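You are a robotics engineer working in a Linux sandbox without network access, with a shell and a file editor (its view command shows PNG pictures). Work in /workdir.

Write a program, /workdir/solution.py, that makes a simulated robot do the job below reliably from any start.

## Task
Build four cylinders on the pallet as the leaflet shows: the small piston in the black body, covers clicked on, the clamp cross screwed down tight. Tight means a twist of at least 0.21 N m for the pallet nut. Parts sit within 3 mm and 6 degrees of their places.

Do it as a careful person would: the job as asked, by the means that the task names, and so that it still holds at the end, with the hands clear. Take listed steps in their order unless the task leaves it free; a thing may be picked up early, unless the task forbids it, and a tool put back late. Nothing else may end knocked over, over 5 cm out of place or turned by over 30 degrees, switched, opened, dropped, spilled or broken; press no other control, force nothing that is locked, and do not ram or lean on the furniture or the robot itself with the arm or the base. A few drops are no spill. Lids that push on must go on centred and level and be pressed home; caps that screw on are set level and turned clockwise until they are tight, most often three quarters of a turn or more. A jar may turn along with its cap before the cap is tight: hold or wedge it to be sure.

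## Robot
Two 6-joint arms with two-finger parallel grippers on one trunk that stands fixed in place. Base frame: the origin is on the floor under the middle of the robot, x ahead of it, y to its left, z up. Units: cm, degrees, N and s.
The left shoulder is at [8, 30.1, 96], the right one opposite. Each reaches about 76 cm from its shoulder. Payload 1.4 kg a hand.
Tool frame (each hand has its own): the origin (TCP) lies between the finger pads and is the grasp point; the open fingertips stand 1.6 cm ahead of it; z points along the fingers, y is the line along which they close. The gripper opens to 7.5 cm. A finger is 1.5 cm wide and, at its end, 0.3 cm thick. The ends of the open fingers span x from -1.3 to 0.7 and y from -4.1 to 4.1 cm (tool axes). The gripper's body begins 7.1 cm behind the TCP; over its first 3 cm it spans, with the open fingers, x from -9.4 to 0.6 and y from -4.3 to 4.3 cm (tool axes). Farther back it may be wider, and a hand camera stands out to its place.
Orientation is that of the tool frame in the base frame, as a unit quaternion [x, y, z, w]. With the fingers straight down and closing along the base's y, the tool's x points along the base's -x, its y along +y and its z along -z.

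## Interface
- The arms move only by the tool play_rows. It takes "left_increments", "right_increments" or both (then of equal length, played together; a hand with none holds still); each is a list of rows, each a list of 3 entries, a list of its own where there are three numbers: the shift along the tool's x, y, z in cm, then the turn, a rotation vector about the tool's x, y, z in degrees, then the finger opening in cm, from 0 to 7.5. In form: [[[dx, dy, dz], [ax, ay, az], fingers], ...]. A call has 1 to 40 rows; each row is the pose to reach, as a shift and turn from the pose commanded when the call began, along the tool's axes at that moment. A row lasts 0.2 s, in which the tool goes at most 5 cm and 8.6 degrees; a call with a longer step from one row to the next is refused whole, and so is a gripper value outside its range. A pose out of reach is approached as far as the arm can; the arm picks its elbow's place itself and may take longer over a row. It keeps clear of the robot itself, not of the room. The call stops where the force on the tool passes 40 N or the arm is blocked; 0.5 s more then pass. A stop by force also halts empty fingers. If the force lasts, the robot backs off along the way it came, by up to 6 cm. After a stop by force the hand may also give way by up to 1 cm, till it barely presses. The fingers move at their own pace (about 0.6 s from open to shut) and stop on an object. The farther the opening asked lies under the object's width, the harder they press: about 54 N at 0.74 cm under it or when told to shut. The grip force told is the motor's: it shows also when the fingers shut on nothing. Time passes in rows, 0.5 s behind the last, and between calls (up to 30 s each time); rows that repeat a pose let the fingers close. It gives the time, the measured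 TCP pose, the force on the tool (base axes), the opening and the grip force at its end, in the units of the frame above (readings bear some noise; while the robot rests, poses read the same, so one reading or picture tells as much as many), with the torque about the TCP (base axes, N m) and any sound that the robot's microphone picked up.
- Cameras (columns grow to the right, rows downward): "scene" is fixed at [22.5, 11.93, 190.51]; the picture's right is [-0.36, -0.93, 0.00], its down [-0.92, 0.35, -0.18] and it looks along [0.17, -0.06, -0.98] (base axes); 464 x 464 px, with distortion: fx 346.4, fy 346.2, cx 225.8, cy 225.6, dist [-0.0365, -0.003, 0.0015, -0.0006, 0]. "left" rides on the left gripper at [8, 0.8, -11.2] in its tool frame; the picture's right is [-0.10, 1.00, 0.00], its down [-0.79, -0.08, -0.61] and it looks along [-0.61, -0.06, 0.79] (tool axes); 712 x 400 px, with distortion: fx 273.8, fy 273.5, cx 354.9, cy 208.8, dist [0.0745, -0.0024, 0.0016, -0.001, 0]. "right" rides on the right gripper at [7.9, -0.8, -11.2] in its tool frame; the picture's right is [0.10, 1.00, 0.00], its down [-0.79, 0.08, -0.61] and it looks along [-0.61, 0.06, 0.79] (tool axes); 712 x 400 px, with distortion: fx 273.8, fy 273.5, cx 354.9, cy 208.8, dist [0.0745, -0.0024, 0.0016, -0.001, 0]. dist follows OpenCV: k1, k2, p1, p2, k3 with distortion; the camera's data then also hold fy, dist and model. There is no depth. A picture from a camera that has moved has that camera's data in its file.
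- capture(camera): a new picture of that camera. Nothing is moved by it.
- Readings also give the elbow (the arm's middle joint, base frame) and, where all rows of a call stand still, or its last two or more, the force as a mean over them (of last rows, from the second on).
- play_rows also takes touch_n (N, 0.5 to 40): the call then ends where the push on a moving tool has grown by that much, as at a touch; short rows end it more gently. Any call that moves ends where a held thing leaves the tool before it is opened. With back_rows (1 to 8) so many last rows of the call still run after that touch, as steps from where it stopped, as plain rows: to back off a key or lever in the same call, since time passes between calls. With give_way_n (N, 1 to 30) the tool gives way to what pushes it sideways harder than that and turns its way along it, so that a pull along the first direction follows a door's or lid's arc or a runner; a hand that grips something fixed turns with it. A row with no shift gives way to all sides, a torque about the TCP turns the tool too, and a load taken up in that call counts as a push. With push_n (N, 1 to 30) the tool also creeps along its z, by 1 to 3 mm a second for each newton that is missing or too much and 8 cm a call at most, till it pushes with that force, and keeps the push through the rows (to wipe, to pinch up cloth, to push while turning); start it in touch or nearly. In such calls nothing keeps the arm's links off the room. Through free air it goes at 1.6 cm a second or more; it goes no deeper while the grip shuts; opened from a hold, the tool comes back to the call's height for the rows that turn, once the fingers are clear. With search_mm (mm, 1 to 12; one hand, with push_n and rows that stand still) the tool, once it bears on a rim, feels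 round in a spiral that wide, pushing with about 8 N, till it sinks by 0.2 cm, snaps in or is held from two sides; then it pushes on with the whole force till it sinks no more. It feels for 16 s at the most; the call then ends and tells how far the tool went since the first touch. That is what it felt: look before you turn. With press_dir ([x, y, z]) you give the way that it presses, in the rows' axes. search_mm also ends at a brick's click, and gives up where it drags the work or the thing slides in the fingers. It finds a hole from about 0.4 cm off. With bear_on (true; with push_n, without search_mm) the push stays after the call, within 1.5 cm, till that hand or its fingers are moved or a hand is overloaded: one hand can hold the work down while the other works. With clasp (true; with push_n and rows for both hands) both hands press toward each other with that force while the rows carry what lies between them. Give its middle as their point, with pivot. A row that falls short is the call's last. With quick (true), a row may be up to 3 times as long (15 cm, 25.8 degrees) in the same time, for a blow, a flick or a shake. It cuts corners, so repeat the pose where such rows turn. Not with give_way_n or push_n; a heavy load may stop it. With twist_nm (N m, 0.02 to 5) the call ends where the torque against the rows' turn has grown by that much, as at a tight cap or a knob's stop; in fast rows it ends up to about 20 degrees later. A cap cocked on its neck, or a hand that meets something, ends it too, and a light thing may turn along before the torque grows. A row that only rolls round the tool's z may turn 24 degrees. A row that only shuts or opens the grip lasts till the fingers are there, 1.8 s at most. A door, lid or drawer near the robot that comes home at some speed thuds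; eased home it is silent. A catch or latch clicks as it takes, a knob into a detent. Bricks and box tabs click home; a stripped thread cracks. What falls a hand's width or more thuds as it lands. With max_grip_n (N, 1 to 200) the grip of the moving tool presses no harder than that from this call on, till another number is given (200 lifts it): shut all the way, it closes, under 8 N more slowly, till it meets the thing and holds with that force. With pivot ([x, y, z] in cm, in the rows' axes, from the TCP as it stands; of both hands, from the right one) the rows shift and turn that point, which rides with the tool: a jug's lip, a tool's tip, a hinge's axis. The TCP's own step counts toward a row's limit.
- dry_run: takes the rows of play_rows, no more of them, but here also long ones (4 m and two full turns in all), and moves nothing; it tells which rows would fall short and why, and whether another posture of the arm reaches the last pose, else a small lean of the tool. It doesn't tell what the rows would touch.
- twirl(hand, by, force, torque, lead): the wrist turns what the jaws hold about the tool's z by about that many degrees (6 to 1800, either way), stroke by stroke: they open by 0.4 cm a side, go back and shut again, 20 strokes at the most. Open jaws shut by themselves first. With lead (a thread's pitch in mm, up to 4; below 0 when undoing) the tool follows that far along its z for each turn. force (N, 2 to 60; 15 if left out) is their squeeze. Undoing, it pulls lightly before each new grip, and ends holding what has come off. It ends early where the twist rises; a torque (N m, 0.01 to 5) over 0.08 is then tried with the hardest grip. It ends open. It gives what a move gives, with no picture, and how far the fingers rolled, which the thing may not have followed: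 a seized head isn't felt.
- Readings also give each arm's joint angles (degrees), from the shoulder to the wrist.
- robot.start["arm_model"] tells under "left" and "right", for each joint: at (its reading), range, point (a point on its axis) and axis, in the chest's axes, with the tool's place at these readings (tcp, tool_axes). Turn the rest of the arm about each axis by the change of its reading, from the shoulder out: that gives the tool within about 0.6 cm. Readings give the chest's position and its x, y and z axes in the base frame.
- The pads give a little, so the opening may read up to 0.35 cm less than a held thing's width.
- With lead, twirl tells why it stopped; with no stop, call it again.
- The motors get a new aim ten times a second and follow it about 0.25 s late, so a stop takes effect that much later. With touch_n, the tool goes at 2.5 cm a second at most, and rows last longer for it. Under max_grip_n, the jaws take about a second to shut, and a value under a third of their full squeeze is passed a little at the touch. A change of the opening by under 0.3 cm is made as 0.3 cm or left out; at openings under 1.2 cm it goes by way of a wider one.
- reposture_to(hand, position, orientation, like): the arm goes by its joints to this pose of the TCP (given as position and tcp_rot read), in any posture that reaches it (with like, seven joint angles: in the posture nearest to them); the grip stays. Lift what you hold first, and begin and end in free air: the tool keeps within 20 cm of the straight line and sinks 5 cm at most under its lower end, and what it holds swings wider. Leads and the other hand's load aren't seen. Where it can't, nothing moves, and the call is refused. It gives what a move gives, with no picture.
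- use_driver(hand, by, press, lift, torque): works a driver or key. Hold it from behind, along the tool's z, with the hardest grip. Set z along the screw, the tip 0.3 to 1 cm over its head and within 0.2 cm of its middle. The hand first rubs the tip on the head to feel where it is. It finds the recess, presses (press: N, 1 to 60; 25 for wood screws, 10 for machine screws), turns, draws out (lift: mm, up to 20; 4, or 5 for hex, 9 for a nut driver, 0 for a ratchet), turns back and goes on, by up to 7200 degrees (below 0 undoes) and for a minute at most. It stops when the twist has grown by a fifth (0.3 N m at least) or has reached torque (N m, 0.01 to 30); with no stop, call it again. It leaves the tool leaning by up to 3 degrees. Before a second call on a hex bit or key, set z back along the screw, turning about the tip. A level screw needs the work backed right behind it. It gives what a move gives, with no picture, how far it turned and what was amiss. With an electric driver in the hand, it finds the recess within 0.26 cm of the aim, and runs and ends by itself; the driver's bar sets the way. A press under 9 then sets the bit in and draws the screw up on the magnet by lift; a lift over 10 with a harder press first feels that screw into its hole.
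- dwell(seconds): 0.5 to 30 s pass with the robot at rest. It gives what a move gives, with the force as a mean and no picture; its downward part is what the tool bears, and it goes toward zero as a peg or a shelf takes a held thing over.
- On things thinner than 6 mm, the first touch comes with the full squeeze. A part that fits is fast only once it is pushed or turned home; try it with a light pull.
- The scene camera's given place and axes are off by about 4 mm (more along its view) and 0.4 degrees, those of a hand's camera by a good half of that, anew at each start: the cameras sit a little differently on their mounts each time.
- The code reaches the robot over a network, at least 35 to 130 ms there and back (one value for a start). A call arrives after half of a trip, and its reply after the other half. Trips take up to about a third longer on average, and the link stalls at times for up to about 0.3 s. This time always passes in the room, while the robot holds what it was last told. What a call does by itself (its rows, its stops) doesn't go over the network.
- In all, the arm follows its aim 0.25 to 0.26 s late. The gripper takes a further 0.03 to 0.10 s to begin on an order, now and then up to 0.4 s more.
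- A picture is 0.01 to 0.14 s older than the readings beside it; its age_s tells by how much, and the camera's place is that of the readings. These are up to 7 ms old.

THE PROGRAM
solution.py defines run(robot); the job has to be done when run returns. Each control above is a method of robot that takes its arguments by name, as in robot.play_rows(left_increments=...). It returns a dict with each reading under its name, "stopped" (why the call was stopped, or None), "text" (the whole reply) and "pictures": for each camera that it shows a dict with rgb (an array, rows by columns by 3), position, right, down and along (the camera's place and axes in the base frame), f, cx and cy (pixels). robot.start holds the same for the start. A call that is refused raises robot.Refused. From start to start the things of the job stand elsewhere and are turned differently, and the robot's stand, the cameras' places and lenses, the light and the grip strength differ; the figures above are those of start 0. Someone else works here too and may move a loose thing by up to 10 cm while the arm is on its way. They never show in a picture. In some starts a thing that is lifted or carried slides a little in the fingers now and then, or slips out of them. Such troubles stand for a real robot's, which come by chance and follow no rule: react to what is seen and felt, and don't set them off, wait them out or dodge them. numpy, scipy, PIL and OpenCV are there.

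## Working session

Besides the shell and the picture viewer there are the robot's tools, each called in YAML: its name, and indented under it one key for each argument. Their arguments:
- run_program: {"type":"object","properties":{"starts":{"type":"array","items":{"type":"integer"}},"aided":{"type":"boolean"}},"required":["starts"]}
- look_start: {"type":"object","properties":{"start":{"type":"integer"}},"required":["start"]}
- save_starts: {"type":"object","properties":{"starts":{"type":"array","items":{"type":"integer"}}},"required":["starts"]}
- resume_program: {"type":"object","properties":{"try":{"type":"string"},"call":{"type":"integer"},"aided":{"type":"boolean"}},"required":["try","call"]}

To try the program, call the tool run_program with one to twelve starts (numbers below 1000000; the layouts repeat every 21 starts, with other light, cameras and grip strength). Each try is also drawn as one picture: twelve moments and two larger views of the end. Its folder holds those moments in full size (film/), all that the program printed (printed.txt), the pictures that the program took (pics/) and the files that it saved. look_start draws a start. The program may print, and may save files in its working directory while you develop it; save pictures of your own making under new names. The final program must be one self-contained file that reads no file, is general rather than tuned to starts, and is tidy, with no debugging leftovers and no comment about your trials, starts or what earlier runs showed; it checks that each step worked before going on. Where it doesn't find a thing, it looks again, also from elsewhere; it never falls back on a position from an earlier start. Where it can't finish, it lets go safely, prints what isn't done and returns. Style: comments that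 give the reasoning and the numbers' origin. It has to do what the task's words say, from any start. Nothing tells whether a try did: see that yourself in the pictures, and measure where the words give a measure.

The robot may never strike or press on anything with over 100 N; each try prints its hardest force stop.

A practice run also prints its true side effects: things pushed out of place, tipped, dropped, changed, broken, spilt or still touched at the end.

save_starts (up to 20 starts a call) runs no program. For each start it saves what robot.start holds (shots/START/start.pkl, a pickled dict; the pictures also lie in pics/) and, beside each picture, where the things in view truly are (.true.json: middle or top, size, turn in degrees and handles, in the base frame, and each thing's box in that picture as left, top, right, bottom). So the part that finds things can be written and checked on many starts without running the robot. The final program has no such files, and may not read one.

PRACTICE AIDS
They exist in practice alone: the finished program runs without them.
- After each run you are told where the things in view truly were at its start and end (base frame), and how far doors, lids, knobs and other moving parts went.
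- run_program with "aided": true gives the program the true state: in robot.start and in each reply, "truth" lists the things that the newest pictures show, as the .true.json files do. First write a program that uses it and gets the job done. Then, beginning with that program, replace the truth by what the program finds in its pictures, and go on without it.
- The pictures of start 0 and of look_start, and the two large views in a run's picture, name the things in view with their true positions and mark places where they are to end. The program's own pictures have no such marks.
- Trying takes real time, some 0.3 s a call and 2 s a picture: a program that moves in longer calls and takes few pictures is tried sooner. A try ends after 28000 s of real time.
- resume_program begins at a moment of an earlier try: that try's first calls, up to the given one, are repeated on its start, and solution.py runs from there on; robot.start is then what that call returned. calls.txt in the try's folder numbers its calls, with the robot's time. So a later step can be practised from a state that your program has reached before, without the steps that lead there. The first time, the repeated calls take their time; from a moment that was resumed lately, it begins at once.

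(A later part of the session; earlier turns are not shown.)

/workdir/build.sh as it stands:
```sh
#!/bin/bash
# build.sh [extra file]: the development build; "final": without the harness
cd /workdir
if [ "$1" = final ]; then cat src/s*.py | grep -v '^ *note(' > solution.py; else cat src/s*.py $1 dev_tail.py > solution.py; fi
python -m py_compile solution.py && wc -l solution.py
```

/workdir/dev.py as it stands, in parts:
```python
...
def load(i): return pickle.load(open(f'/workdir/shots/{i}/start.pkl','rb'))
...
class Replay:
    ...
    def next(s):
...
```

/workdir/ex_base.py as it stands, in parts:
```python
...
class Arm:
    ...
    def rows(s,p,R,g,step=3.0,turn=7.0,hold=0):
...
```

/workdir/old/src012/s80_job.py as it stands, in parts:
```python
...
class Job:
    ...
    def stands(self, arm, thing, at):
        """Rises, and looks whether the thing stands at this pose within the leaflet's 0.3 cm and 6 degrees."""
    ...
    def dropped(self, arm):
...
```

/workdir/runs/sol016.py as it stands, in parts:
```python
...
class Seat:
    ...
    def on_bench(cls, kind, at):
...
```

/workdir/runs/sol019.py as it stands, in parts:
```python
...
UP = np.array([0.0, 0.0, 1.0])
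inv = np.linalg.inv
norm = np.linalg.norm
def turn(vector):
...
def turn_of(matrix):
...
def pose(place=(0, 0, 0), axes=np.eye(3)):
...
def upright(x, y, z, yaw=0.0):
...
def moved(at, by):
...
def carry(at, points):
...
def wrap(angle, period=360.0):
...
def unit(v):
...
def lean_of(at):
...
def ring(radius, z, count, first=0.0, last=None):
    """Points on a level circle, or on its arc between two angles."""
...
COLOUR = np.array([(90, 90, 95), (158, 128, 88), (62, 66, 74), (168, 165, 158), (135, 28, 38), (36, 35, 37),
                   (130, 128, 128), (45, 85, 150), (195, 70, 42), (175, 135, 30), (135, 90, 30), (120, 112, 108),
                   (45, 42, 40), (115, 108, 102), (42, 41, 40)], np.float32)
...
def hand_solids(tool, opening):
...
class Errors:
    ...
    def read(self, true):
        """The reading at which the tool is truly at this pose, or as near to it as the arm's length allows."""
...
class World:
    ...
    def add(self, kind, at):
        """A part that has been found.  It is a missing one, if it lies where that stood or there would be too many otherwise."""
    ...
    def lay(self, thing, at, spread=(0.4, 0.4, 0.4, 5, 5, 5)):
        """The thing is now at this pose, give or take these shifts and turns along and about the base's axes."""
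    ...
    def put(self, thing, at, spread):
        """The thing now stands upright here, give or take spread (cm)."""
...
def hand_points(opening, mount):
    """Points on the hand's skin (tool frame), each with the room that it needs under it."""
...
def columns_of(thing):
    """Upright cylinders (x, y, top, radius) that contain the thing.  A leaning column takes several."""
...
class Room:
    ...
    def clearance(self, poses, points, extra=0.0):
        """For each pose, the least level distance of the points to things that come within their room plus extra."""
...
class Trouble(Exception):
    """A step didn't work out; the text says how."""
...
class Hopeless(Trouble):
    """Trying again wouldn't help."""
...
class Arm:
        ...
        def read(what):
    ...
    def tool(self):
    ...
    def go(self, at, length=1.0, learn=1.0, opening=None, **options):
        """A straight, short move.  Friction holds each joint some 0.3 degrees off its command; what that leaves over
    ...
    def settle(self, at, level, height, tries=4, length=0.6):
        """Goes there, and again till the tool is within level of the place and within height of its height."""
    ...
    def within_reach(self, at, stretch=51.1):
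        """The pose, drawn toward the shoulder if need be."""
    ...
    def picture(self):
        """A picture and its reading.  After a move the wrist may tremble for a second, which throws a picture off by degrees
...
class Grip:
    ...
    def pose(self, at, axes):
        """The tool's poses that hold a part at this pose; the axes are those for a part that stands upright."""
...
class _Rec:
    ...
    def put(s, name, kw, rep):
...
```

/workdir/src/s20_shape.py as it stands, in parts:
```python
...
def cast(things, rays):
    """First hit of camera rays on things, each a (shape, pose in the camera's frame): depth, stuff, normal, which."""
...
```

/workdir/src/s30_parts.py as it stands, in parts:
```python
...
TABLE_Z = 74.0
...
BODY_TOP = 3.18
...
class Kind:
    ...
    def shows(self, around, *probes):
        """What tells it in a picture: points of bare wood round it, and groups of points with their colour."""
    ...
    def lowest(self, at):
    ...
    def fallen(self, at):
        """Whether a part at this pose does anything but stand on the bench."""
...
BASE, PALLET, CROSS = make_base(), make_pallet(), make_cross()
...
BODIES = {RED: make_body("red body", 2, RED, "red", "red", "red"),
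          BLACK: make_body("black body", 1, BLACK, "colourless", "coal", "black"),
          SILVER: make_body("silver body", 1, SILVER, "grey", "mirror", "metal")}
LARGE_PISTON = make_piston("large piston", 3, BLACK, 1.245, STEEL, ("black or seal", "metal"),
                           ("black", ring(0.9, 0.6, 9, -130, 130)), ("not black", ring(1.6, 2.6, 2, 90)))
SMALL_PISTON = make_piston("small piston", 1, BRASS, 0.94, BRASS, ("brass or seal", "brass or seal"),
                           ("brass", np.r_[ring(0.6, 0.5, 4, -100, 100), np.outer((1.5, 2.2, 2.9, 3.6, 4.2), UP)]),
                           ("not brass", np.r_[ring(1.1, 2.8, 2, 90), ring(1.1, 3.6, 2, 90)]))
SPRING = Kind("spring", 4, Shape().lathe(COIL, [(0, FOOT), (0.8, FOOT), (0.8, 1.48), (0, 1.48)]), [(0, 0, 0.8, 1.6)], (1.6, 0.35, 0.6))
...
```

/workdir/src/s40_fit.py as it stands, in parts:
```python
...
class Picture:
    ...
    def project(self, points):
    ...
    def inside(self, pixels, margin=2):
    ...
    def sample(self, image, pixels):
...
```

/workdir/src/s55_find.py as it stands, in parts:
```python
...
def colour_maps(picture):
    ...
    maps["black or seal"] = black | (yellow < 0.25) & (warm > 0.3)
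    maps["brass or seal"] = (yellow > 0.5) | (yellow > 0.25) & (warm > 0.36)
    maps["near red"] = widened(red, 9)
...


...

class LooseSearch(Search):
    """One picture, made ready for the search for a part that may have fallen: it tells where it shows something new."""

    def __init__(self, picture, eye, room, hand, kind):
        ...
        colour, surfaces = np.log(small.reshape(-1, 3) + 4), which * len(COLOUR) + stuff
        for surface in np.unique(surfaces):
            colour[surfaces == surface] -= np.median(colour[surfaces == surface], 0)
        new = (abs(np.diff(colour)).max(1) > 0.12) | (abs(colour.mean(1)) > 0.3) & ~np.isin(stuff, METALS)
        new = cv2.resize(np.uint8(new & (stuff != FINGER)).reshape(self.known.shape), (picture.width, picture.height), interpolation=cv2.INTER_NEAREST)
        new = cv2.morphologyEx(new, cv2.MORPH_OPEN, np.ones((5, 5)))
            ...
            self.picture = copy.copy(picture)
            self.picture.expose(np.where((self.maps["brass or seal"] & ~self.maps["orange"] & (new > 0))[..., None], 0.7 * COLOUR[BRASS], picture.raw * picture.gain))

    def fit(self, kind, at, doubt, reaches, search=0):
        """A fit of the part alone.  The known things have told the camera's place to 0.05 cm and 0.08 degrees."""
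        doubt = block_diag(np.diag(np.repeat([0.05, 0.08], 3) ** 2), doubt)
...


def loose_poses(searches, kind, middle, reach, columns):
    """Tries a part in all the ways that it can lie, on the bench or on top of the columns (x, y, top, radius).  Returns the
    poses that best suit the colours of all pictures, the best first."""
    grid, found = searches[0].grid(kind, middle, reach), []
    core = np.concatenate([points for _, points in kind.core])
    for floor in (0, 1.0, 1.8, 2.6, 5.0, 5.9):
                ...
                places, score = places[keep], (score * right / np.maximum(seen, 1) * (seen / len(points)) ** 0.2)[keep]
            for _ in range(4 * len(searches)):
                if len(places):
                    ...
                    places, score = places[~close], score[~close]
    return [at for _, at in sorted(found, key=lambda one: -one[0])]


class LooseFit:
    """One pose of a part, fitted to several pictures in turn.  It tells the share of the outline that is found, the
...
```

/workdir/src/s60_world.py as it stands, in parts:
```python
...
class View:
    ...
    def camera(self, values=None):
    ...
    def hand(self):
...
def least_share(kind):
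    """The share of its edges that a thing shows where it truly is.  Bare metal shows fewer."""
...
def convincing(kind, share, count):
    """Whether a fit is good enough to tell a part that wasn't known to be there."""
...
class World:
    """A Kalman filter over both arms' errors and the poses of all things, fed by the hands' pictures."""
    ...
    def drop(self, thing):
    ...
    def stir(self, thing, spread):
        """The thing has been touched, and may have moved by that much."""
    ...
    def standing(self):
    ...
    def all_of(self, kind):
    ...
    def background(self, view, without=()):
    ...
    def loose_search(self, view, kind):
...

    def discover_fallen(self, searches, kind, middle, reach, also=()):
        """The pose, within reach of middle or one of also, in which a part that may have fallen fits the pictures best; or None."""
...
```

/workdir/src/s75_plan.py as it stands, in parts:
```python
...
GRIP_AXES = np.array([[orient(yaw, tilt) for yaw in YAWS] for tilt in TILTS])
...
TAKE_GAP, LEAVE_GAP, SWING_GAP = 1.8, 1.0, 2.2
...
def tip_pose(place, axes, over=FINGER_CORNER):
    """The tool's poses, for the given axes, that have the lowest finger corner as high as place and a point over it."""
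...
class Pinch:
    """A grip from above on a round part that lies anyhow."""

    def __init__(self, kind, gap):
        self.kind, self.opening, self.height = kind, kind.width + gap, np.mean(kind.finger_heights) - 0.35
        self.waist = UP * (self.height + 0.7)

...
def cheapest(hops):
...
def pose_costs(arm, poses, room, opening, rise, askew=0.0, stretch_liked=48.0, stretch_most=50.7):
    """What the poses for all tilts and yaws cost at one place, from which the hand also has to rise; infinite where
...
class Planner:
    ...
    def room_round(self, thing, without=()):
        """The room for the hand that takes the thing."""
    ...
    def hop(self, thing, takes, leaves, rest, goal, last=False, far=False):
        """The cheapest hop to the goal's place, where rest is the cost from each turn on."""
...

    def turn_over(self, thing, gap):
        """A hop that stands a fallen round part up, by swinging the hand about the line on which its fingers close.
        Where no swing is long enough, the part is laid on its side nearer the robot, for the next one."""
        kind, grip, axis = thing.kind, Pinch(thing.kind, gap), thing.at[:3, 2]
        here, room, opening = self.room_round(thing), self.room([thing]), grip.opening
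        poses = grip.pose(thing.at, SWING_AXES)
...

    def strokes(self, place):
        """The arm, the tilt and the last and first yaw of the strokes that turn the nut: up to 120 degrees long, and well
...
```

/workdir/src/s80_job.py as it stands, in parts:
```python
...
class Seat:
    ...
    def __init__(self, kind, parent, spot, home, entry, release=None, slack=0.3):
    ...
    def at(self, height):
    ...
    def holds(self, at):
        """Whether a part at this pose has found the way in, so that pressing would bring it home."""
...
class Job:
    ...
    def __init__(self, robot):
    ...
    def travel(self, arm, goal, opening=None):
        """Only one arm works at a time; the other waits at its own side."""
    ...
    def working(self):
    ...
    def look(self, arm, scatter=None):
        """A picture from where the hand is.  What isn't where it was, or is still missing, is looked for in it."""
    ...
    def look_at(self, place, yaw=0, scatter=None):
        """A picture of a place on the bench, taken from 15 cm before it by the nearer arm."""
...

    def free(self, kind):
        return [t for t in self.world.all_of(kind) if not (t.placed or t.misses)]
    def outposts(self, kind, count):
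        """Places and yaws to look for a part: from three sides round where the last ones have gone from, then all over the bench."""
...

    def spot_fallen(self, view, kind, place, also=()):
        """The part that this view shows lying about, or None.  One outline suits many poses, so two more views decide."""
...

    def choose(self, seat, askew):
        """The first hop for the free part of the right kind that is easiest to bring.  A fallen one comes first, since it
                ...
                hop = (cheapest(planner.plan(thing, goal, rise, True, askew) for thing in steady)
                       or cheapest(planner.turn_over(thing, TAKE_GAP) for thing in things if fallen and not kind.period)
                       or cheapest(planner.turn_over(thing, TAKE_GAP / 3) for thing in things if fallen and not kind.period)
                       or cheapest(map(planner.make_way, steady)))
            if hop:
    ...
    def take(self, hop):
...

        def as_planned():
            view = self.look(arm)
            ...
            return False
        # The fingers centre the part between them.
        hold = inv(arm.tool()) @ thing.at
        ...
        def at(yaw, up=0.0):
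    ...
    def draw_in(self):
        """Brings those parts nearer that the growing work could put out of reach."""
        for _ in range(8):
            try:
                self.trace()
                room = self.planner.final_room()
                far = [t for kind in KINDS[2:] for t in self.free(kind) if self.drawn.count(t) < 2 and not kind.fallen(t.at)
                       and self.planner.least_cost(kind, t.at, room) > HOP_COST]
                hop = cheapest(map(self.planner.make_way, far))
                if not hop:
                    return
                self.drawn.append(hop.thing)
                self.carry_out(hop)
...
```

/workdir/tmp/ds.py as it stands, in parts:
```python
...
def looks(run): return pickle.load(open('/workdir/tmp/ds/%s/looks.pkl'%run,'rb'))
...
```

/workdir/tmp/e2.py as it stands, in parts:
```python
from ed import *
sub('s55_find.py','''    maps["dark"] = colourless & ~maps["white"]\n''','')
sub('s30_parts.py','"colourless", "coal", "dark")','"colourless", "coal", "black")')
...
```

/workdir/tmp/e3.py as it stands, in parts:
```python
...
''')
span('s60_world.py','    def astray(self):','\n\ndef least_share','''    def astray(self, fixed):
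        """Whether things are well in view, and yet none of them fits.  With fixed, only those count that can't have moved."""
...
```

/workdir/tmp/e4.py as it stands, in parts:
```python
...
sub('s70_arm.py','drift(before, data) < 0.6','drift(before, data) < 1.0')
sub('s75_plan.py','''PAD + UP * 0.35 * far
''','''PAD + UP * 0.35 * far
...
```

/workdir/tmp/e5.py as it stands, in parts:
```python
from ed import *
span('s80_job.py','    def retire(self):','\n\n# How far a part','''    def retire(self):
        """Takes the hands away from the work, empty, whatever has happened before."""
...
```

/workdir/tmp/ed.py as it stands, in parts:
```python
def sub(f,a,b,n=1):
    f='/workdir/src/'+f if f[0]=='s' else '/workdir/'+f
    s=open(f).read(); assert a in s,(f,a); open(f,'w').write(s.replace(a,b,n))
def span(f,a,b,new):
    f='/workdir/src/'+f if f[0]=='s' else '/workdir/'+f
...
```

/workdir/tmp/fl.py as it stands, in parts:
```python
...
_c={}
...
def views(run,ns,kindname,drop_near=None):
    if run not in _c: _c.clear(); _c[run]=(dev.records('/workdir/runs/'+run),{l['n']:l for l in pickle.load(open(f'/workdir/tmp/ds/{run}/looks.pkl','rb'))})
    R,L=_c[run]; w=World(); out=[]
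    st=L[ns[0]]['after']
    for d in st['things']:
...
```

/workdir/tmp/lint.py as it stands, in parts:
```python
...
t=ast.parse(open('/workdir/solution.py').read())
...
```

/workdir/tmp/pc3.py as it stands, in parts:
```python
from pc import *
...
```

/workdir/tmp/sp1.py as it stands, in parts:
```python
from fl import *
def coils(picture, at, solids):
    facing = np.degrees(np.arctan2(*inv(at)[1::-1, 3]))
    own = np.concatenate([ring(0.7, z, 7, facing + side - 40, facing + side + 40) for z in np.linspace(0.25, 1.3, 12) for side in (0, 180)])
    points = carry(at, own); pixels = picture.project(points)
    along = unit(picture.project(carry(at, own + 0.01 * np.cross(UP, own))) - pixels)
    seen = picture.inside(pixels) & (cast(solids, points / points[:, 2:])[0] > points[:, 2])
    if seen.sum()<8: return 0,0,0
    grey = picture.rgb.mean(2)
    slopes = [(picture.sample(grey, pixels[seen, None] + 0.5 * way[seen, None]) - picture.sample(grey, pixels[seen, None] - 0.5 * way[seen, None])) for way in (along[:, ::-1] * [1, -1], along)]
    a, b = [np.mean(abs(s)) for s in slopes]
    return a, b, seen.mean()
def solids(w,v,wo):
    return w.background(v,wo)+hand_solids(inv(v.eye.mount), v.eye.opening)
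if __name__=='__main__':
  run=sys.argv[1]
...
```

View /workdir/tmp/a.png

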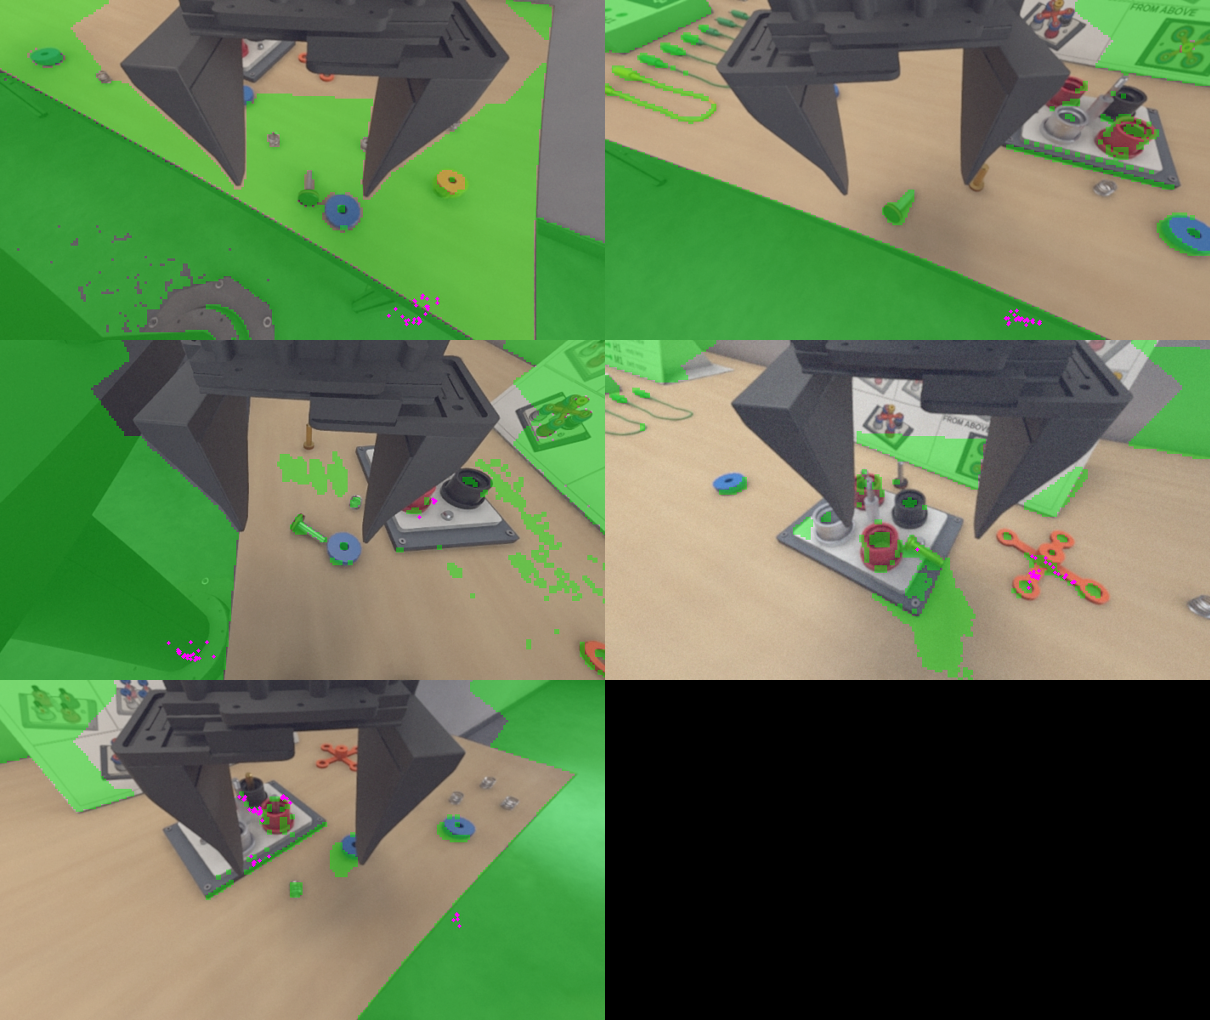

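```bash
cd /workdir/tmp; cat > e1.py <<'EOF'
from ed import *
sub('s55_find.py','''(yellow > 0.5) | (yellow > 0.25) & (warm > 0.36)''','''((yellow > 0.5) | (yellow > 0.25) & (warm > 0.36)) & (warm < 0.65)''')
sub('s55_find.py','''self.maps["brass or seal"] & ~self.maps["orange"] & (new > 0)''','''self.maps["brass or seal"] & (new > 0)''')
sub('s55_find.py','''        for surface in np.unique(surfaces):
            colour[surfaces == surface] -= np.median(colour[surfaces == surface], 0)
''','''        for surface in np.unique(surfaces):
            own = surfaces == surface
            colour[own] -= np.log(COLOUR[WOOD] + 4) if stuff[own][0] == WOOD else np.median(colour[own], 0)
''')
sub('s55_find.py','''def loose_poses(searches, kind, middle, reach, columns):
    """Tries a part in all the ways that it can lie, on the bench or on top of the columns (x, y, top, radius).  Returns the
    poses that best suit the colours of all pictures, the best first."""
    grid, found = searches[0].grid(kind, middle, reach), []
''','''def loose_poses(searches, kind, grid, columns):
    """Tries a part in all the ways that it can lie at the places of the grid, on the bench or on top of the columns (x, y,
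    top, radius).  Returns the poses that best suit the colours of all pictures, the best first."""
    found = []
''')
span('s55_find.py','            for _ in range(4 * len(searches)):','    return [at for _, at in sorted','''            for _ in range(8):
                if len(places):
                    best = places[score.argmax()]
                    away = norm(places[:, :2] - best[:2], axis=1)
                    close = (away < 0.7 * kind.radius) & (abs(wrap(np.degrees(places[:, 2] - best[2]))) < 25)
                    top = close & (places[:, 2] == best[2]) & (score > 0.97 * score.max())
                    found.append((score.max(), upright(*places[top, :2].mean(0), TABLE_Z, np.degrees(best[2])) @ rest))
                    # Other places get their turn too.
                    places, score = places[~close], (score * np.where(away < 3, 0.9, 1))[~close]
''')
sub('s55_find.py','''    def fit(self, kind, at, doubt, reaches, search=0):
        """A fit of the part alone.''','''    def coils(self, at):
        return coils(self.picture, self.to_camera @ at, self.room + self.hand)

    def fit(self, kind, at, doubt, reaches, search=0):
        """A fit of the part alone.''')
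sub('s55_find.py','''class LooseSearch(Search):''','''def coils(picture, at, solids):
    """A spring is as long as it is wide, so only its turns tell which way it lies; they show from within 22 cm.  For this
    pose in the camera's frame: how much the grey changes across where they should run, and how much along."""
    facing = np.degrees(np.arctan2(*inv(at)[1::-1, 3]))
    own = np.concatenate([ring(0.7, z, 7, facing + side - 40, facing + side + 40) for z in np.linspace(0.25, 1.3, 12) for side in (0, 180)])
    points = carry(at, own)
    pixels = picture.project(points)[:, None]
    along = unit(picture.project(carry(at, own + 0.01 * np.cross(UP, own)))[:, None] - pixels)
    seen = picture.inside(pixels[:, 0]) & (cast(solids, points / points[:, 2:])[0] > points[:, 2])
    return np.array([seen @ abs(picture.sample(picture.rgb, pixels + way / 2) - picture.sample(picture.rgb, pixels - way / 2)).sum((1, 2))
                     for way in (along[..., ::-1] * [1, -1], along)]) + 1


class LooseSearch(Search):''')
span('s60_world.py','    def discover_fallen(',None,'''    def on_bench(self, places):
        """Those of the places where wood or the base plate has been seen, or that lie in a small gap between such."""
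        base = self.all_of(BASE)[0]
        plate = (abs((self.cells - base.at[:2, 3]) @ base.at[:2, :2]) < [10, 7.2]).all(-1)
        bench = cv2.morphologyEx(np.pad(self.bare | plate, 9).astype(np.uint8), cv2.MORPH_CLOSE, np.ones((13, 13)))
        i, j = np.rint(places[:, :2] - self.cells[0, 0] + 9).astype(int).clip(0, np.array(bench.shape) - 1).T
        return places[bench[i, j] > 0]

    def discover_fallen(self, searches, kind, middle, reach, also=(), checked=()):
        """The pose in which a part that may have fallen fits the pictures best, or None.  It is one of also, or within
        reach of middle and not at a place that has been checked."""
        grid = self.on_bench(searches[0].grid(kind, middle, reach))
        for place in checked:
            grid = grid[norm(grid[:, :2] - place, axis=1) > 3]
        columns = np.concatenate([columns_of(t) for t in self.standing() if t.placed])
        fits = [LooseFit(searches, kind, at) for at in loose_poses(searches, kind, grid, columns)[:60 + 15 * len(searches)]]
        fits += [LooseFit(searches, kind, at, (0.15, 1.5)) for at in also]
        fits = [fit for fit in fits if convincing(kind, fit.share, fit.count) and kind.lowest(fit.at) > TABLE_Z - 0.7]
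        if not fits:
            return None
        best = max(fits, key=lambda fit: (fit.share - least_share(kind)) * fit.count + 0.15 * fit.inner)
        if kind in BODIES.values():
            # Turned end for end a body has the same outline; only its bore tells which way it lies.
            twin = LooseFit(searches, kind, best.at @ pose(UP * BODY_TOP, turn([180, 0, 0])), (0.03, 0.5))
            best = max(best, twin, key=lambda fit: fit.inner if fit.count else -np.inf)
        note("    loose", len(fits), best.share, best.count, best.inner)
        if kind is SPRING and len(searches) > 1:
            ways = [np.eye(3)] + [turn(UP * yaw) @ turn([0, 90, 0]) for yaw in range(0, 180, 6)]
            poses = [pose(carry(best.at, UP * 0.75), axes) @ pose(-UP * 0.75) for axes in ways]
            ratios = [np.divide(*sum(search.coils(at) for search in searches)) for at in poses]
            note("    coils", ratios[0], max(ratios))
            return poses[np.argmax(ratios)] if max(ratios) > 1.4 else None
        return best.at


''')
EOF
python e1.py; python pc3.py 0 1 2 3 8 > a.txt 2>&1 & python pc3.py 4 5 6 7 9 > b.txt 2>&1; wait; cat a.txt b.txt | head -20; grep -n "bare" fl.py dump.py
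```

```text
0 1 None 1s
0 1 None 1s
0 1 None 0s
0 3 None 0s
1 1 None 0s
1 1 None 0s
1 1 None 0s
1 3 None 0s
2 1        loose 1 0.81 19.4 4.25 (array([55.69, -9.6 , 77.74]), 'lean  25', 'yaw -159', 'low 75.3') 1s
2 1        loose 2 0.71 34.8 0.75 (array([ 56.58, -10.64,  75.75]), 'lean 114', 'yaw -85', 'low 74.4') 1s
2 1        loose 1 0.75 34.6 0.25 (array([ 56.72, -11.  ,  75.87]), 'lean 103', 'yaw -90', 'low 74.9') 1s
2 3 None 1s
3 1 None 1s
3 1 None 0s
3 1 None 1s
3 3 None 0s
8 1 None 1s
8 1 None 0s
8 1 None 0s
8 3 None 0s
```

```bash
cd /workdir/tmp; python - <<'EOF'
s=open('fl.py').read()
s=s.replace("R,L=_c[run]; w=World(); out=[]","R,L=_c[run]; w=World(); out=[]\n    import glob; F=sorted(glob.glob(f'/workdir/runs/{run}/state/*.pkl'),key=lambda f:int(f.split('/')[-1][:-4])); w.bare=pickle.load(open(F[0],'rb'))['bare']")
open('fl.py','w').write(s)
EOF
python pc3.py 0 1 2 3 8 > a.txt 2>&1 & python pc3.py 4 5 6 7 9 > b.txt 2>&1; wait; cat a.txt b.txt | sed -E "s/array//; s/ +/ /g; s/'//g"
```

```text
0 1 loose 12 1.0 38.0 -0.5 (([45.24, -0.28, 74.44]), lean 99, yaw 38, low 73.6) 1s
0 1 loose 15 0.98 47.0 -1.5 (([45.09, -0.31, 74.58]), lean 98, yaw 39, low 73.8) 1s
0 1 loose 12 1.0 39.0 -1.5 (([45.39, -0.43, 74.31]), lean 97, yaw 38, low 73.6) 2s
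0 3 loose 2 0.99 130.0 -3.25 (([45.1 , -0.41, 74.71]), lean 98, yaw 38, low 73.9) 1s
1 1 loose 10 0.89 46.0 -2.25 (([ 55.74, -19.34, 75.17]), lean 93, yaw 162, low 74.3) 2s
1 1 loose 7 0.68 44.0 3.75 (([ 55.37, -20.12, 75.83]), lean 61, yaw 177, low 73.9) 1s
1 1 loose 3 0.79 19.0 9.25 (([ 54. , -18.56, 76.2 ]), lean 26, yaw 157, low 73.8) 2s
1 3 loose 4 0.69 139.0 -3.0 (([ 56. , -19.45, 74.81]), lean 95, yaw 162, low 74.0) 1s
2 1 loose 1 0.81 19.4 4.25 (([55.69, -9.6 , 77.74]), lean 25, yaw -159, low 75.3) 2s
2 1 loose 2 0.71 34.8 0.75 (([ 56.58, -10.64, 75.75]), lean 114, yaw -85, low 74.4) 2s
2 1 loose 1 0.75 34.6 0.25 (([ 56.72, -11. , 75.87]), lean 103, yaw -90, low 74.9) 3s
2 3 None 2s
3 1 loose 6 0.79 52.0 0.25 (([52.03, -9.81, 74.88]), lean 114, yaw 63, low 73.5) 2s
3 1 loose 11 0.98 39.8 -1.25 (([52.38, -9.09, 74.92]), lean 80, yaw 65, low 73.6) 2s
3 1 loose 4 0.88 48.6 0.0 (([52.34, -9.35, 75.15]), lean 87, yaw 63, low 74.1) 2s
3 3 loose 1 0.78 136.2 -2.0 (([52.32, -9.26, 75.17]), lean 80, yaw 66, low 73.9) 1s
8 1 loose 3 0.88 52.0 -1.75 (([44.18, 8.29, 75.2 ]), lean 112, yaw -102, low 73.9) 2s
8 1 loose 4 0.9 41.0 0.75 (([44.51, 8.33, 74.47]), lean 99, yaw -107, low 73.6) 1s
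8 1 loose 7 0.82 45.0 -0.5 (([44.3 , 8.24, 74.56]), lean 102, yaw -106, low 73.6) 2s
8 3 loose 3 0.83 143.0 -0.75 (([44.35, 8.28, 74.66]), lean 100, yaw -107, low 73.8) 1s
4 1 loose 5 0.97 43.6 6.0 (([ 35.7 , -16.58, 75.09]), lean 104, yaw 25, low 74.1) 1s
4 1 loose 7 0.97 43.2 0.0 (([ 35.81, -16.52, 74.86]), lean 102, yaw 25, low 73.9) 1s
5 1 loose 16 1.0 38.6 3.25 (([50.82, -5.9 , 74.91]), lean 103, yaw 30, low 73.9) 2s
5 1 loose 7 0.96 43.8 2.0 (([50.81, -5.84, 74.88]), lean 102, yaw 30, low 73.9) 3s
5 1 loose 15 0.95 44.6 4.0 (([50.75, -5.94, 75.08]), lean 102, yaw 29, low 74.1) 3s
5 3 loose 5 0.96 126.2 1.25 (([50.79, -5.93, 75. ]), lean 102, yaw 30, low 74.1) 3s
6 1 loose 1 0.65 22.6 -1.75 (([55.21, 0.37, 78.24]), lean 73, yaw 43, low 76.4) 3s
6 1 loose 2 0.82 47.0 -1.0 (([39.58, -3.99, 74.82]), lean 100, yaw -38, low 73.9) 2s
6 1 loose 6 0.86 42.8 1.0 (([39.67, -4.14, 74.76]), lean 102, yaw -38, low 73.8) 3s
6 3 loose 1 0.73 143.2 -3.0 (([39.39, -4.29, 74.95]), lean 102, yaw -42, low 74.0) 3s
7 1 loose 6 0.98 48.8 -1.25 (([35.8 , 22.4 , 74.88]), lean 101, yaw -16, low 74.0) 2s
7 1 loose 6 1.0 44.8 2.0 (([35.74, 22.4 , 75.07]), lean 103, yaw -14, low 74.1) 2s
7 1 loose 5 0.96 45.0 -1.25 (([35.81, 22.36, 74.78]), lean 102, yaw -16, low 73.9) 2s
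7 3 loose 2 0.96 138.0 -5.25 (([35.8 , 22.41, 74.89]), lean 101, yaw -16, low 74.0) 2s
9 1 loose 12 0.91 13.2 1.0 (([43.56, 3.38, 74.73]), lean 1, yaw -42, low 73.9) 3s
9 1 loose 8 0.85 15.6 3.75 (([43.61, 3.47, 74.68]), lean 90, yaw -39, low 73.9) 3s
9 1 loose 9 1.0 10.2 2.75 (([43.76, 3.55, 74.62]), lean 2, yaw 31, low 73.8) 3s
9 3 loose 9 0.88 45.0 4.75 coils 1.0 1.63 (([43.48, 3.46, 74.82]), lean 90, yaw 150, low 74.0) 1s
```

```bash
cd /workdir/tmp; cat > e1.py <<'EOF'
from ed import *
span('s80_job.py','    def spot_fallen(','    def choose(','''    def spot_fallen(self, view, kind, place, checked, also=()):
        """The part that this view shows lying about, or None.  One outline suits many poses, so three more views decide."""
        world = self.world
        first = world.loose_search(view, kind)
        for _ in range(3):
            at = world.discover_fallen([first], kind, place, 18, also, checked)
            if at is None:
                return None
            note("FALLEN?", kind.name, at[:3, 3], "lean %.0f" % lean_of(at))
            spot = carry(at, UP * kind.height / 2)
            searches = [world.loose_search((self.look_at if kind.period else self.peer)(spot, yaw), kind) for yaw in (40, 0, -40)]
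            at = world.discover_fallen(searches, kind, spot[:2], 5, [at, *also])
            if len(self.free(kind)) + sum(t.placed for t in world.all_of(kind)) >= kind.count:
                return None
            if at is not None:
                note("FALLEN", kind.name, at[:3, 3], "lean %.0f" % lean_of(at))
                thing = world.add(kind, at)
                if kind.fallen(at):
                    world.lay(thing, at, (0.15, 0.15, 0.15, 3, 3, 3))
                else:
                    world.put(thing, pose((*at[:2, 3], TABLE_Z), at[:3, :3]), 0.2)
                return thing
            checked.append(spot[:2])
        return None

    def trace(self, seat=None):
        """Looks where the parts that have just fallen are.  Returns the one that has fallen into the seat, or None."""
        world, lucky = self.world, None
        while world.dropped:
            kind, checked = world.dropped[-1], []
            also = [seat.at(height) for height in {seat.home, seat.release}] if seat and seat.kind is kind else []
            found = (self.spot_fallen(self.look_at(place, yaw), kind, place, checked, also) for place, yaw in self.outposts(kind, 1))
            thing = next(filter(None, found), None)
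            if thing and also and seat.holds(thing.at):
                world.put(thing, thing.at, 0.1)
                thing.placed, lucky = True, thing
            world.dropped.pop()
        return lucky

    def find(self, kind):
        """Looks for a free part, standing or fallen."""
        for thing in [t for t in self.world.all_of(kind) if t.misses]:
            self.world.gone.setdefault(kind, []).append(thing.at[:2, 3])
        checked = []
        for place, yaw in self.outposts(kind, 2):
            view = self.look_at(place, yaw)
            if self.free(kind) or self.spot_fallen(view, kind, place, checked) or self.free(kind):
                return
        raise Hopeless(f"no {kind.name} is to be seen")

''')
sub('s80_job.py','''    def free(self, kind):''','''    def peer(self, place, yaw):
        """A picture of a place from 21 cm, where there is room for that."""
        posture = self.planner.view_posture(place, yaw, self.working())
        if not posture:
            return self.look_at(place, yaw)
        self.travel(*posture, 7.5)
        return self.look(posture[0])

    def free(self, kind):''')
sub('s75_plan.py','''    def strokes(self''','''    def view_posture(self, place, askew, liked):
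        """The arm and the tool's pose that have a place 7 cm ahead of the open fingertips, or None."""
        poses, room = tip_pose(place + UP * 6.5, GRIP_AXES, UP * 8.5), self.room()
        costs = np.array([pose_costs(arm, poses, room, 7.5, 0, askew) + 2 * (arm is not liked) for arm in self.arms])
        which, tilt, yaw = np.unravel_index(costs.argmin(), costs.shape)
        return (self.arms[which], poses[tilt, yaw]) if np.isfinite(costs.min()) else None

    def strokes(self''')
sub('s75_plan.py','''    def __init__(self, kind, gap):
        self.kind, self.opening, self.height = kind, kind.width + gap, np.mean(kind.finger_heights) - 0.35
''','''    def __init__(self, kind, gap, lower=0.0):
        self.kind, self.opening, self.height = kind, kind.width + gap, np.mean(kind.finger_heights) - 0.35 - lower
''')
sub('s75_plan.py','''    def turn_over(self, thing, gap):
        """A hop that stands a fallen round part up, by swinging the hand about the line on which its fingers close.
        Where no swing is long enough, the part is laid on its side nearer the robot, for the next one."""
        kind, grip, axis = thing.kind, Pinch(thing.kind, gap), thing.at[:3, 2]
''','''    def stand_up(self, thing):
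        """A hop toward standing a fallen round part up.  Where it lies close by something, the fingers open less, or take a
        piston's rod nearer the head."""
        lowers = (0, 1.0, 1.8) if thing.kind in (LARGE_PISTON, SMALL_PISTON) else (0,)
        hops = (cheapest(self.turn_over(thing, Pinch(thing.kind, gap, lower)) for lower in lowers) for gap in (TAKE_GAP, TAKE_GAP / 3))
        return next(filter(None, hops), None)

    def turn_over(self, thing, grip):
        """The hop that swings the hand about the line on which its fingers close, till the part stands.  Where no swing is
        long enough, the part is laid on its side nearer the robot, for the next one."""
        kind, axis = thing.kind, thing.at[:3, 2]
''')
sub('s80_job.py','''                       or cheapest(planner.turn_over(thing, TAKE_GAP) for thing in things if fallen and not kind.period)
                       or cheapest(planner.turn_over(thing, TAKE_GAP / 3) for thing in things if fallen and not kind.period)
''','''                       or cheapest(planner.stand_up(thing) for thing in things if fallen and not kind.period)
''')
span('s80_job.py','        def as_planned():','        # The fingers centre the part','''        def as_planned(view):
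            gap = self.planner.room_round(thing).clearance(grip(), hand_points(arm.width, eye.mount))
            note("gap", gap, "miss", (arm.tool() - grip())[:3, 3])
            return (view.shows(thing) and thing in self.world.things and thing.kind is kind and gap > 0.1
                    and norm((thing.at - planned)[:2, 3]) < 1.5 and norm(turn_of(inv(planned) @ thing.at)) < 20)

        def lies_otherwise(view):
            across, along = coils(view.picture, inv(view.camera()) @ thing.at, view.hand())
            note("coils", across / along)
            return across < 1.1 * along

        self.world.stir(thing, 0.1)
        self.travel(arm, arm.within_reach(moved(grip(), UP * max(4.5, kind.height - hop.grip.height + 1.5))), hop.grip.opening)
        if not as_planned(self.look(arm)):
            return False
        if arm.go(moved(grip(), UP * 0.5), 1.2):
            raise Trouble(f"the hand met something over the {kind.name}")
        arm.settle(grip(), 0.08, 0.08)
        view = self.look(arm)
        if not as_planned(view):
            return False
        wrong = kind is SPRING and lies_otherwise(view)
        if not wrong:
            arm.settle(grip(), 0.1, 0.1)
            arm.grip(0)
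        if wrong or not -0.5 < arm.width - kind.width < 0.2:
            arm.grip(hop.grip.opening)
            self.world.drop(thing)
            return False
''')
EOF
python e1.py; cat > sp2.py <<'EOF'
from fl import *
for run in sys.argv[1:]:
    L=pickle.load(open(f'/workdir/tmp/ds/{run}/looks.pkl','rb')); rows=[]
    for l in L[12:]:
        st=l['after']; e=st['eyes'][l['eye']]
        near=[i for i,d in enumerate(st['things']) if d['kind']=='spring' and not d['placed'] and i!=e['load'] and norm(d['at'][:3,3]-l['tool'][:3,3])<12]
        if not near: continue
        w,(v,)=views(run,[l['n']],'x')
        for i in near:
            at=inv(v.camera())@w.things[i].at
            if norm(at[:3,3])<23 and l['shares'].get(i,(0,0))[1]>8:
                a,b=coils(v.picture,at,w.background(v,[w.things[i]])+hand_solids(inv(v.eye.mount), v.eye.opening)); rows.append((norm(at[:3,3]),a/b))
    R=np.array(rows).reshape(-1,2)
    print(run,*[np.sort(R[(R[:,0]>=lo)&(R[:,0]<hi),1])[:4].round(1) for lo,hi in((0,17),(17,23))],flush=True)
EOF
python sp2.py 012_start{0,1,2,3,4,6,7,8} 019_start{31,42} > a.txt 2>&1 & python sp2.py 014_start{1,10,11,12,13,15,2,6,8,9} 019_start{44,45,46} > b.txt 2>&1; wait; cat a.txt b.txt; cd ..; ./build.sh; python tmp/lint.py
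```

```text
012_start0 [2.3 2.4 2.6 2.6] [2.  2.  2.4 2.4]
012_start1 [] [3.7 4.5]
012_start2 [3.1 3.2 3.2 3.3] [1.8 2.8 2.9 3.6]
012_start3 [1.8 2.1 2.2 2.3] [0.9 1.4 1.7 1.7]
012_start4 [1.  1.2 2.1 2.8] [2.5 2.8 3.  3. ]
012_start6 [] []
012_start7 [2.2 2.8 3.  3.1] [2.2 2.4 2.5 2.5]
012_start8 [4. 5.] [2.3 2.5]
019_start31 [] []
019_start42 [2.7 3.2] []
014_start1 [1.5 2.  2.2 2.5] [1.8 1.9 1.9 2. ]
014_start10 [] []
014_start11 [2.4 2.5 2.6 3.2] [2.4 2.8 2.8 2.8]
014_start12 [2.7 2.7 3.4 3.4] [1.9 1.9 2.1 2.6]
014_start13 [] []
014_start15 [2.7 3.4] []
014_start2 [2.9 3.2 3.2 3.4] [2.1 2.4 2.8 3.3]
014_start6 [2.8 3.  3.  3.2] [2.5 2.6 2.8 3. ]
014_start8 [3.1 3.2 3.5 3.7] [2.4 2.5 2.6 2.7]
014_start9 [] []
019_start44 [] [3.3 3.5]
019_start45 [2.4 2.9 3.6] [2.  2.2 2.5 3. ]
019_start46 [3.9 4.6] [1.5 1.6 1.6 1.7]
2621 solution.py
undefined {'RESUME'}
unused {'resumed', 'load_fit'}
```

```bash
cd /workdir/tmp; sed -i 's/rows.append((norm(at\[:3,3\]),a\/b))/rows.append((norm(at[:3,3]),a\/b)); a\/b<1.6 and print(l["n"],round(a\/b,2),(v.eye.mount@at)[:3,3],l["shares"][i])/' sp2.py; python sp2.py 012_start4 014_start1; python fl2.py 2>&1 | sed -E "s/array//; s/ +/ /g; s/'//g" | awk 'NR%2==0'
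```

```text
226 1.0 [ 8.06  8.47 -2.5 ] (np.float64(0.2282608695652175), np.float64(13.799999999999994))
472 1.17 [ 4.85 -5.74  5.  ] (np.float64(0.11643835616438353), np.float64(21.90000000000001))
012_start4 [1.  1.2 2.1 2.8] [2.5 2.8 3.  3. ]
179 1.52 [ 9.18 -0.34  0.45] (np.float64(0.875), np.float64(9.599999999999998))
014_start1 [1.5 2.  2.2 2.5] [1.8 1.9 1.9 2. ]
0 red body 2 loose 6 0.94 105.0 41.25 (([48.65, 9.42, 78.2 ]), lean 115, low 75.7) 7s
1 black body 2 loose 31 0.98 65.0 68.75 (([55.02, 3.62, 77.4 ]), lean 5, low 75.7) 8s
2 silver body 2 loose 9 0.86 59.0 21.25 (([46.67, 10.9 , 76.98]), lean 31, low 74.6) 8s
3 black body 2 loose 22 1.0 69.0 7.25 (([61.07, 3.35, 75.7 ]), lean 178, low 74.0) 3s
4 red body 2 loose 30 1.0 60.0 84.25 (([42.86, -0.91, 77.42]), lean 1, low 75.8) 9s
5 red body 2 loose 3 1.0 116.0 32.25 (([38.36, 32.1 , 76.18]), lean 89, low 74.2) 2s
6 black body 2 loose 5 0.98 129.0 10.75 (([37.74, -8.66, 75.71]), lean 180, low 74.1) 2s
7 black body 2 loose 2 1.0 126.0 15.75 (([42.17, 26.34, 76.03]), lean 89, low 74.0) 2s
8 red body 2 loose 12 1.0 117.0 64.25 (([38.16, 15.18, 75.77]), lean 0, low 74.2) 2s
9 black body 2 None 0s
10 black body 2 None 0s
11 black body 2 loose 4 0.91 87.0 8.75 (([61.39, 7.09, 75.95]), lean 88, low 73.9) 2s
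12 black body 2 loose 5 1.0 115.0 14.5 (([43.58, 23.19, 75.95]), lean 90, low 74.0) 2s
13 black body 2 None 0s
14 silver body 2 loose 5 0.76 52.8 45.25 (([46.4 , 28. , 75.21]), lean 9, low 73.4) 2s
```

```bash
cd /workdir/tmp; python fl.py
```

```text
(no output)
```

View /workdir/tmp/a.png

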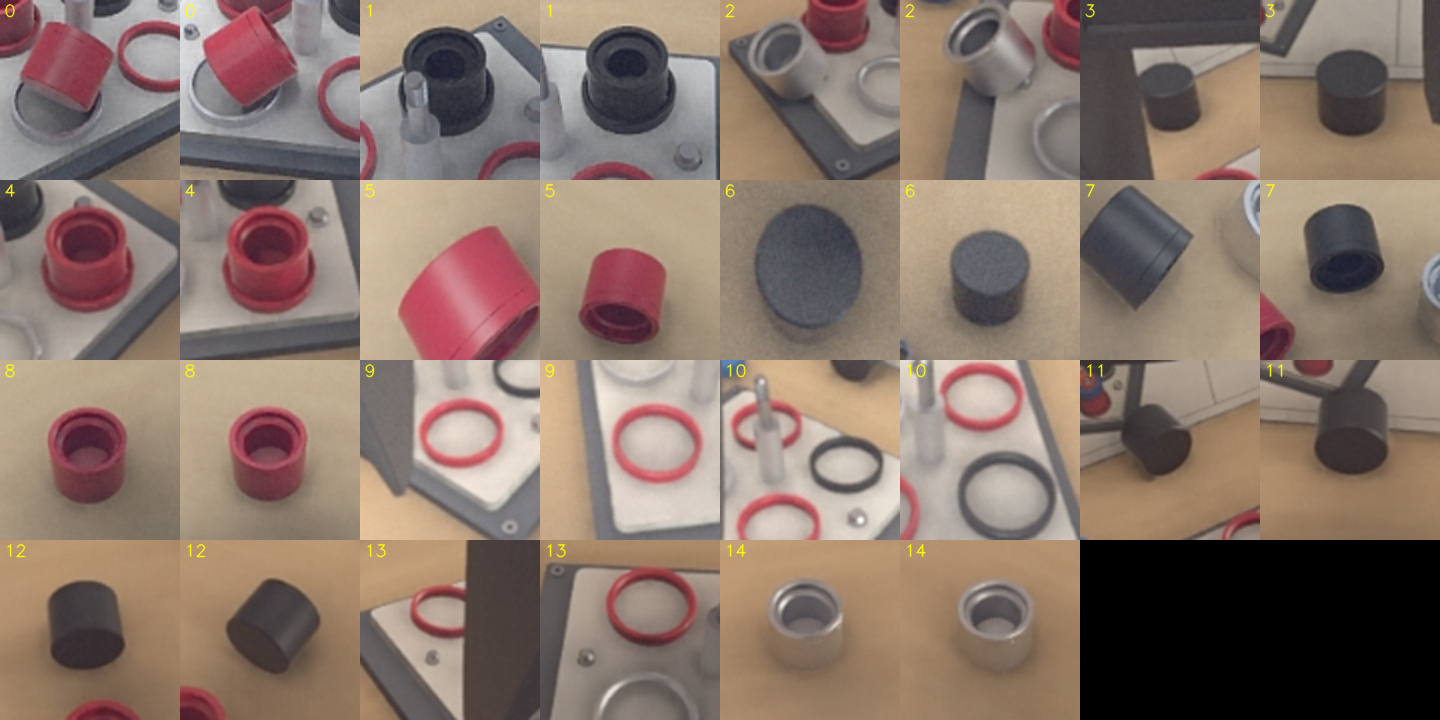

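```bash
cd /workdir; ./build.sh; cp solution.py runs/sol020.py
```

```text
2621 solution.py
```

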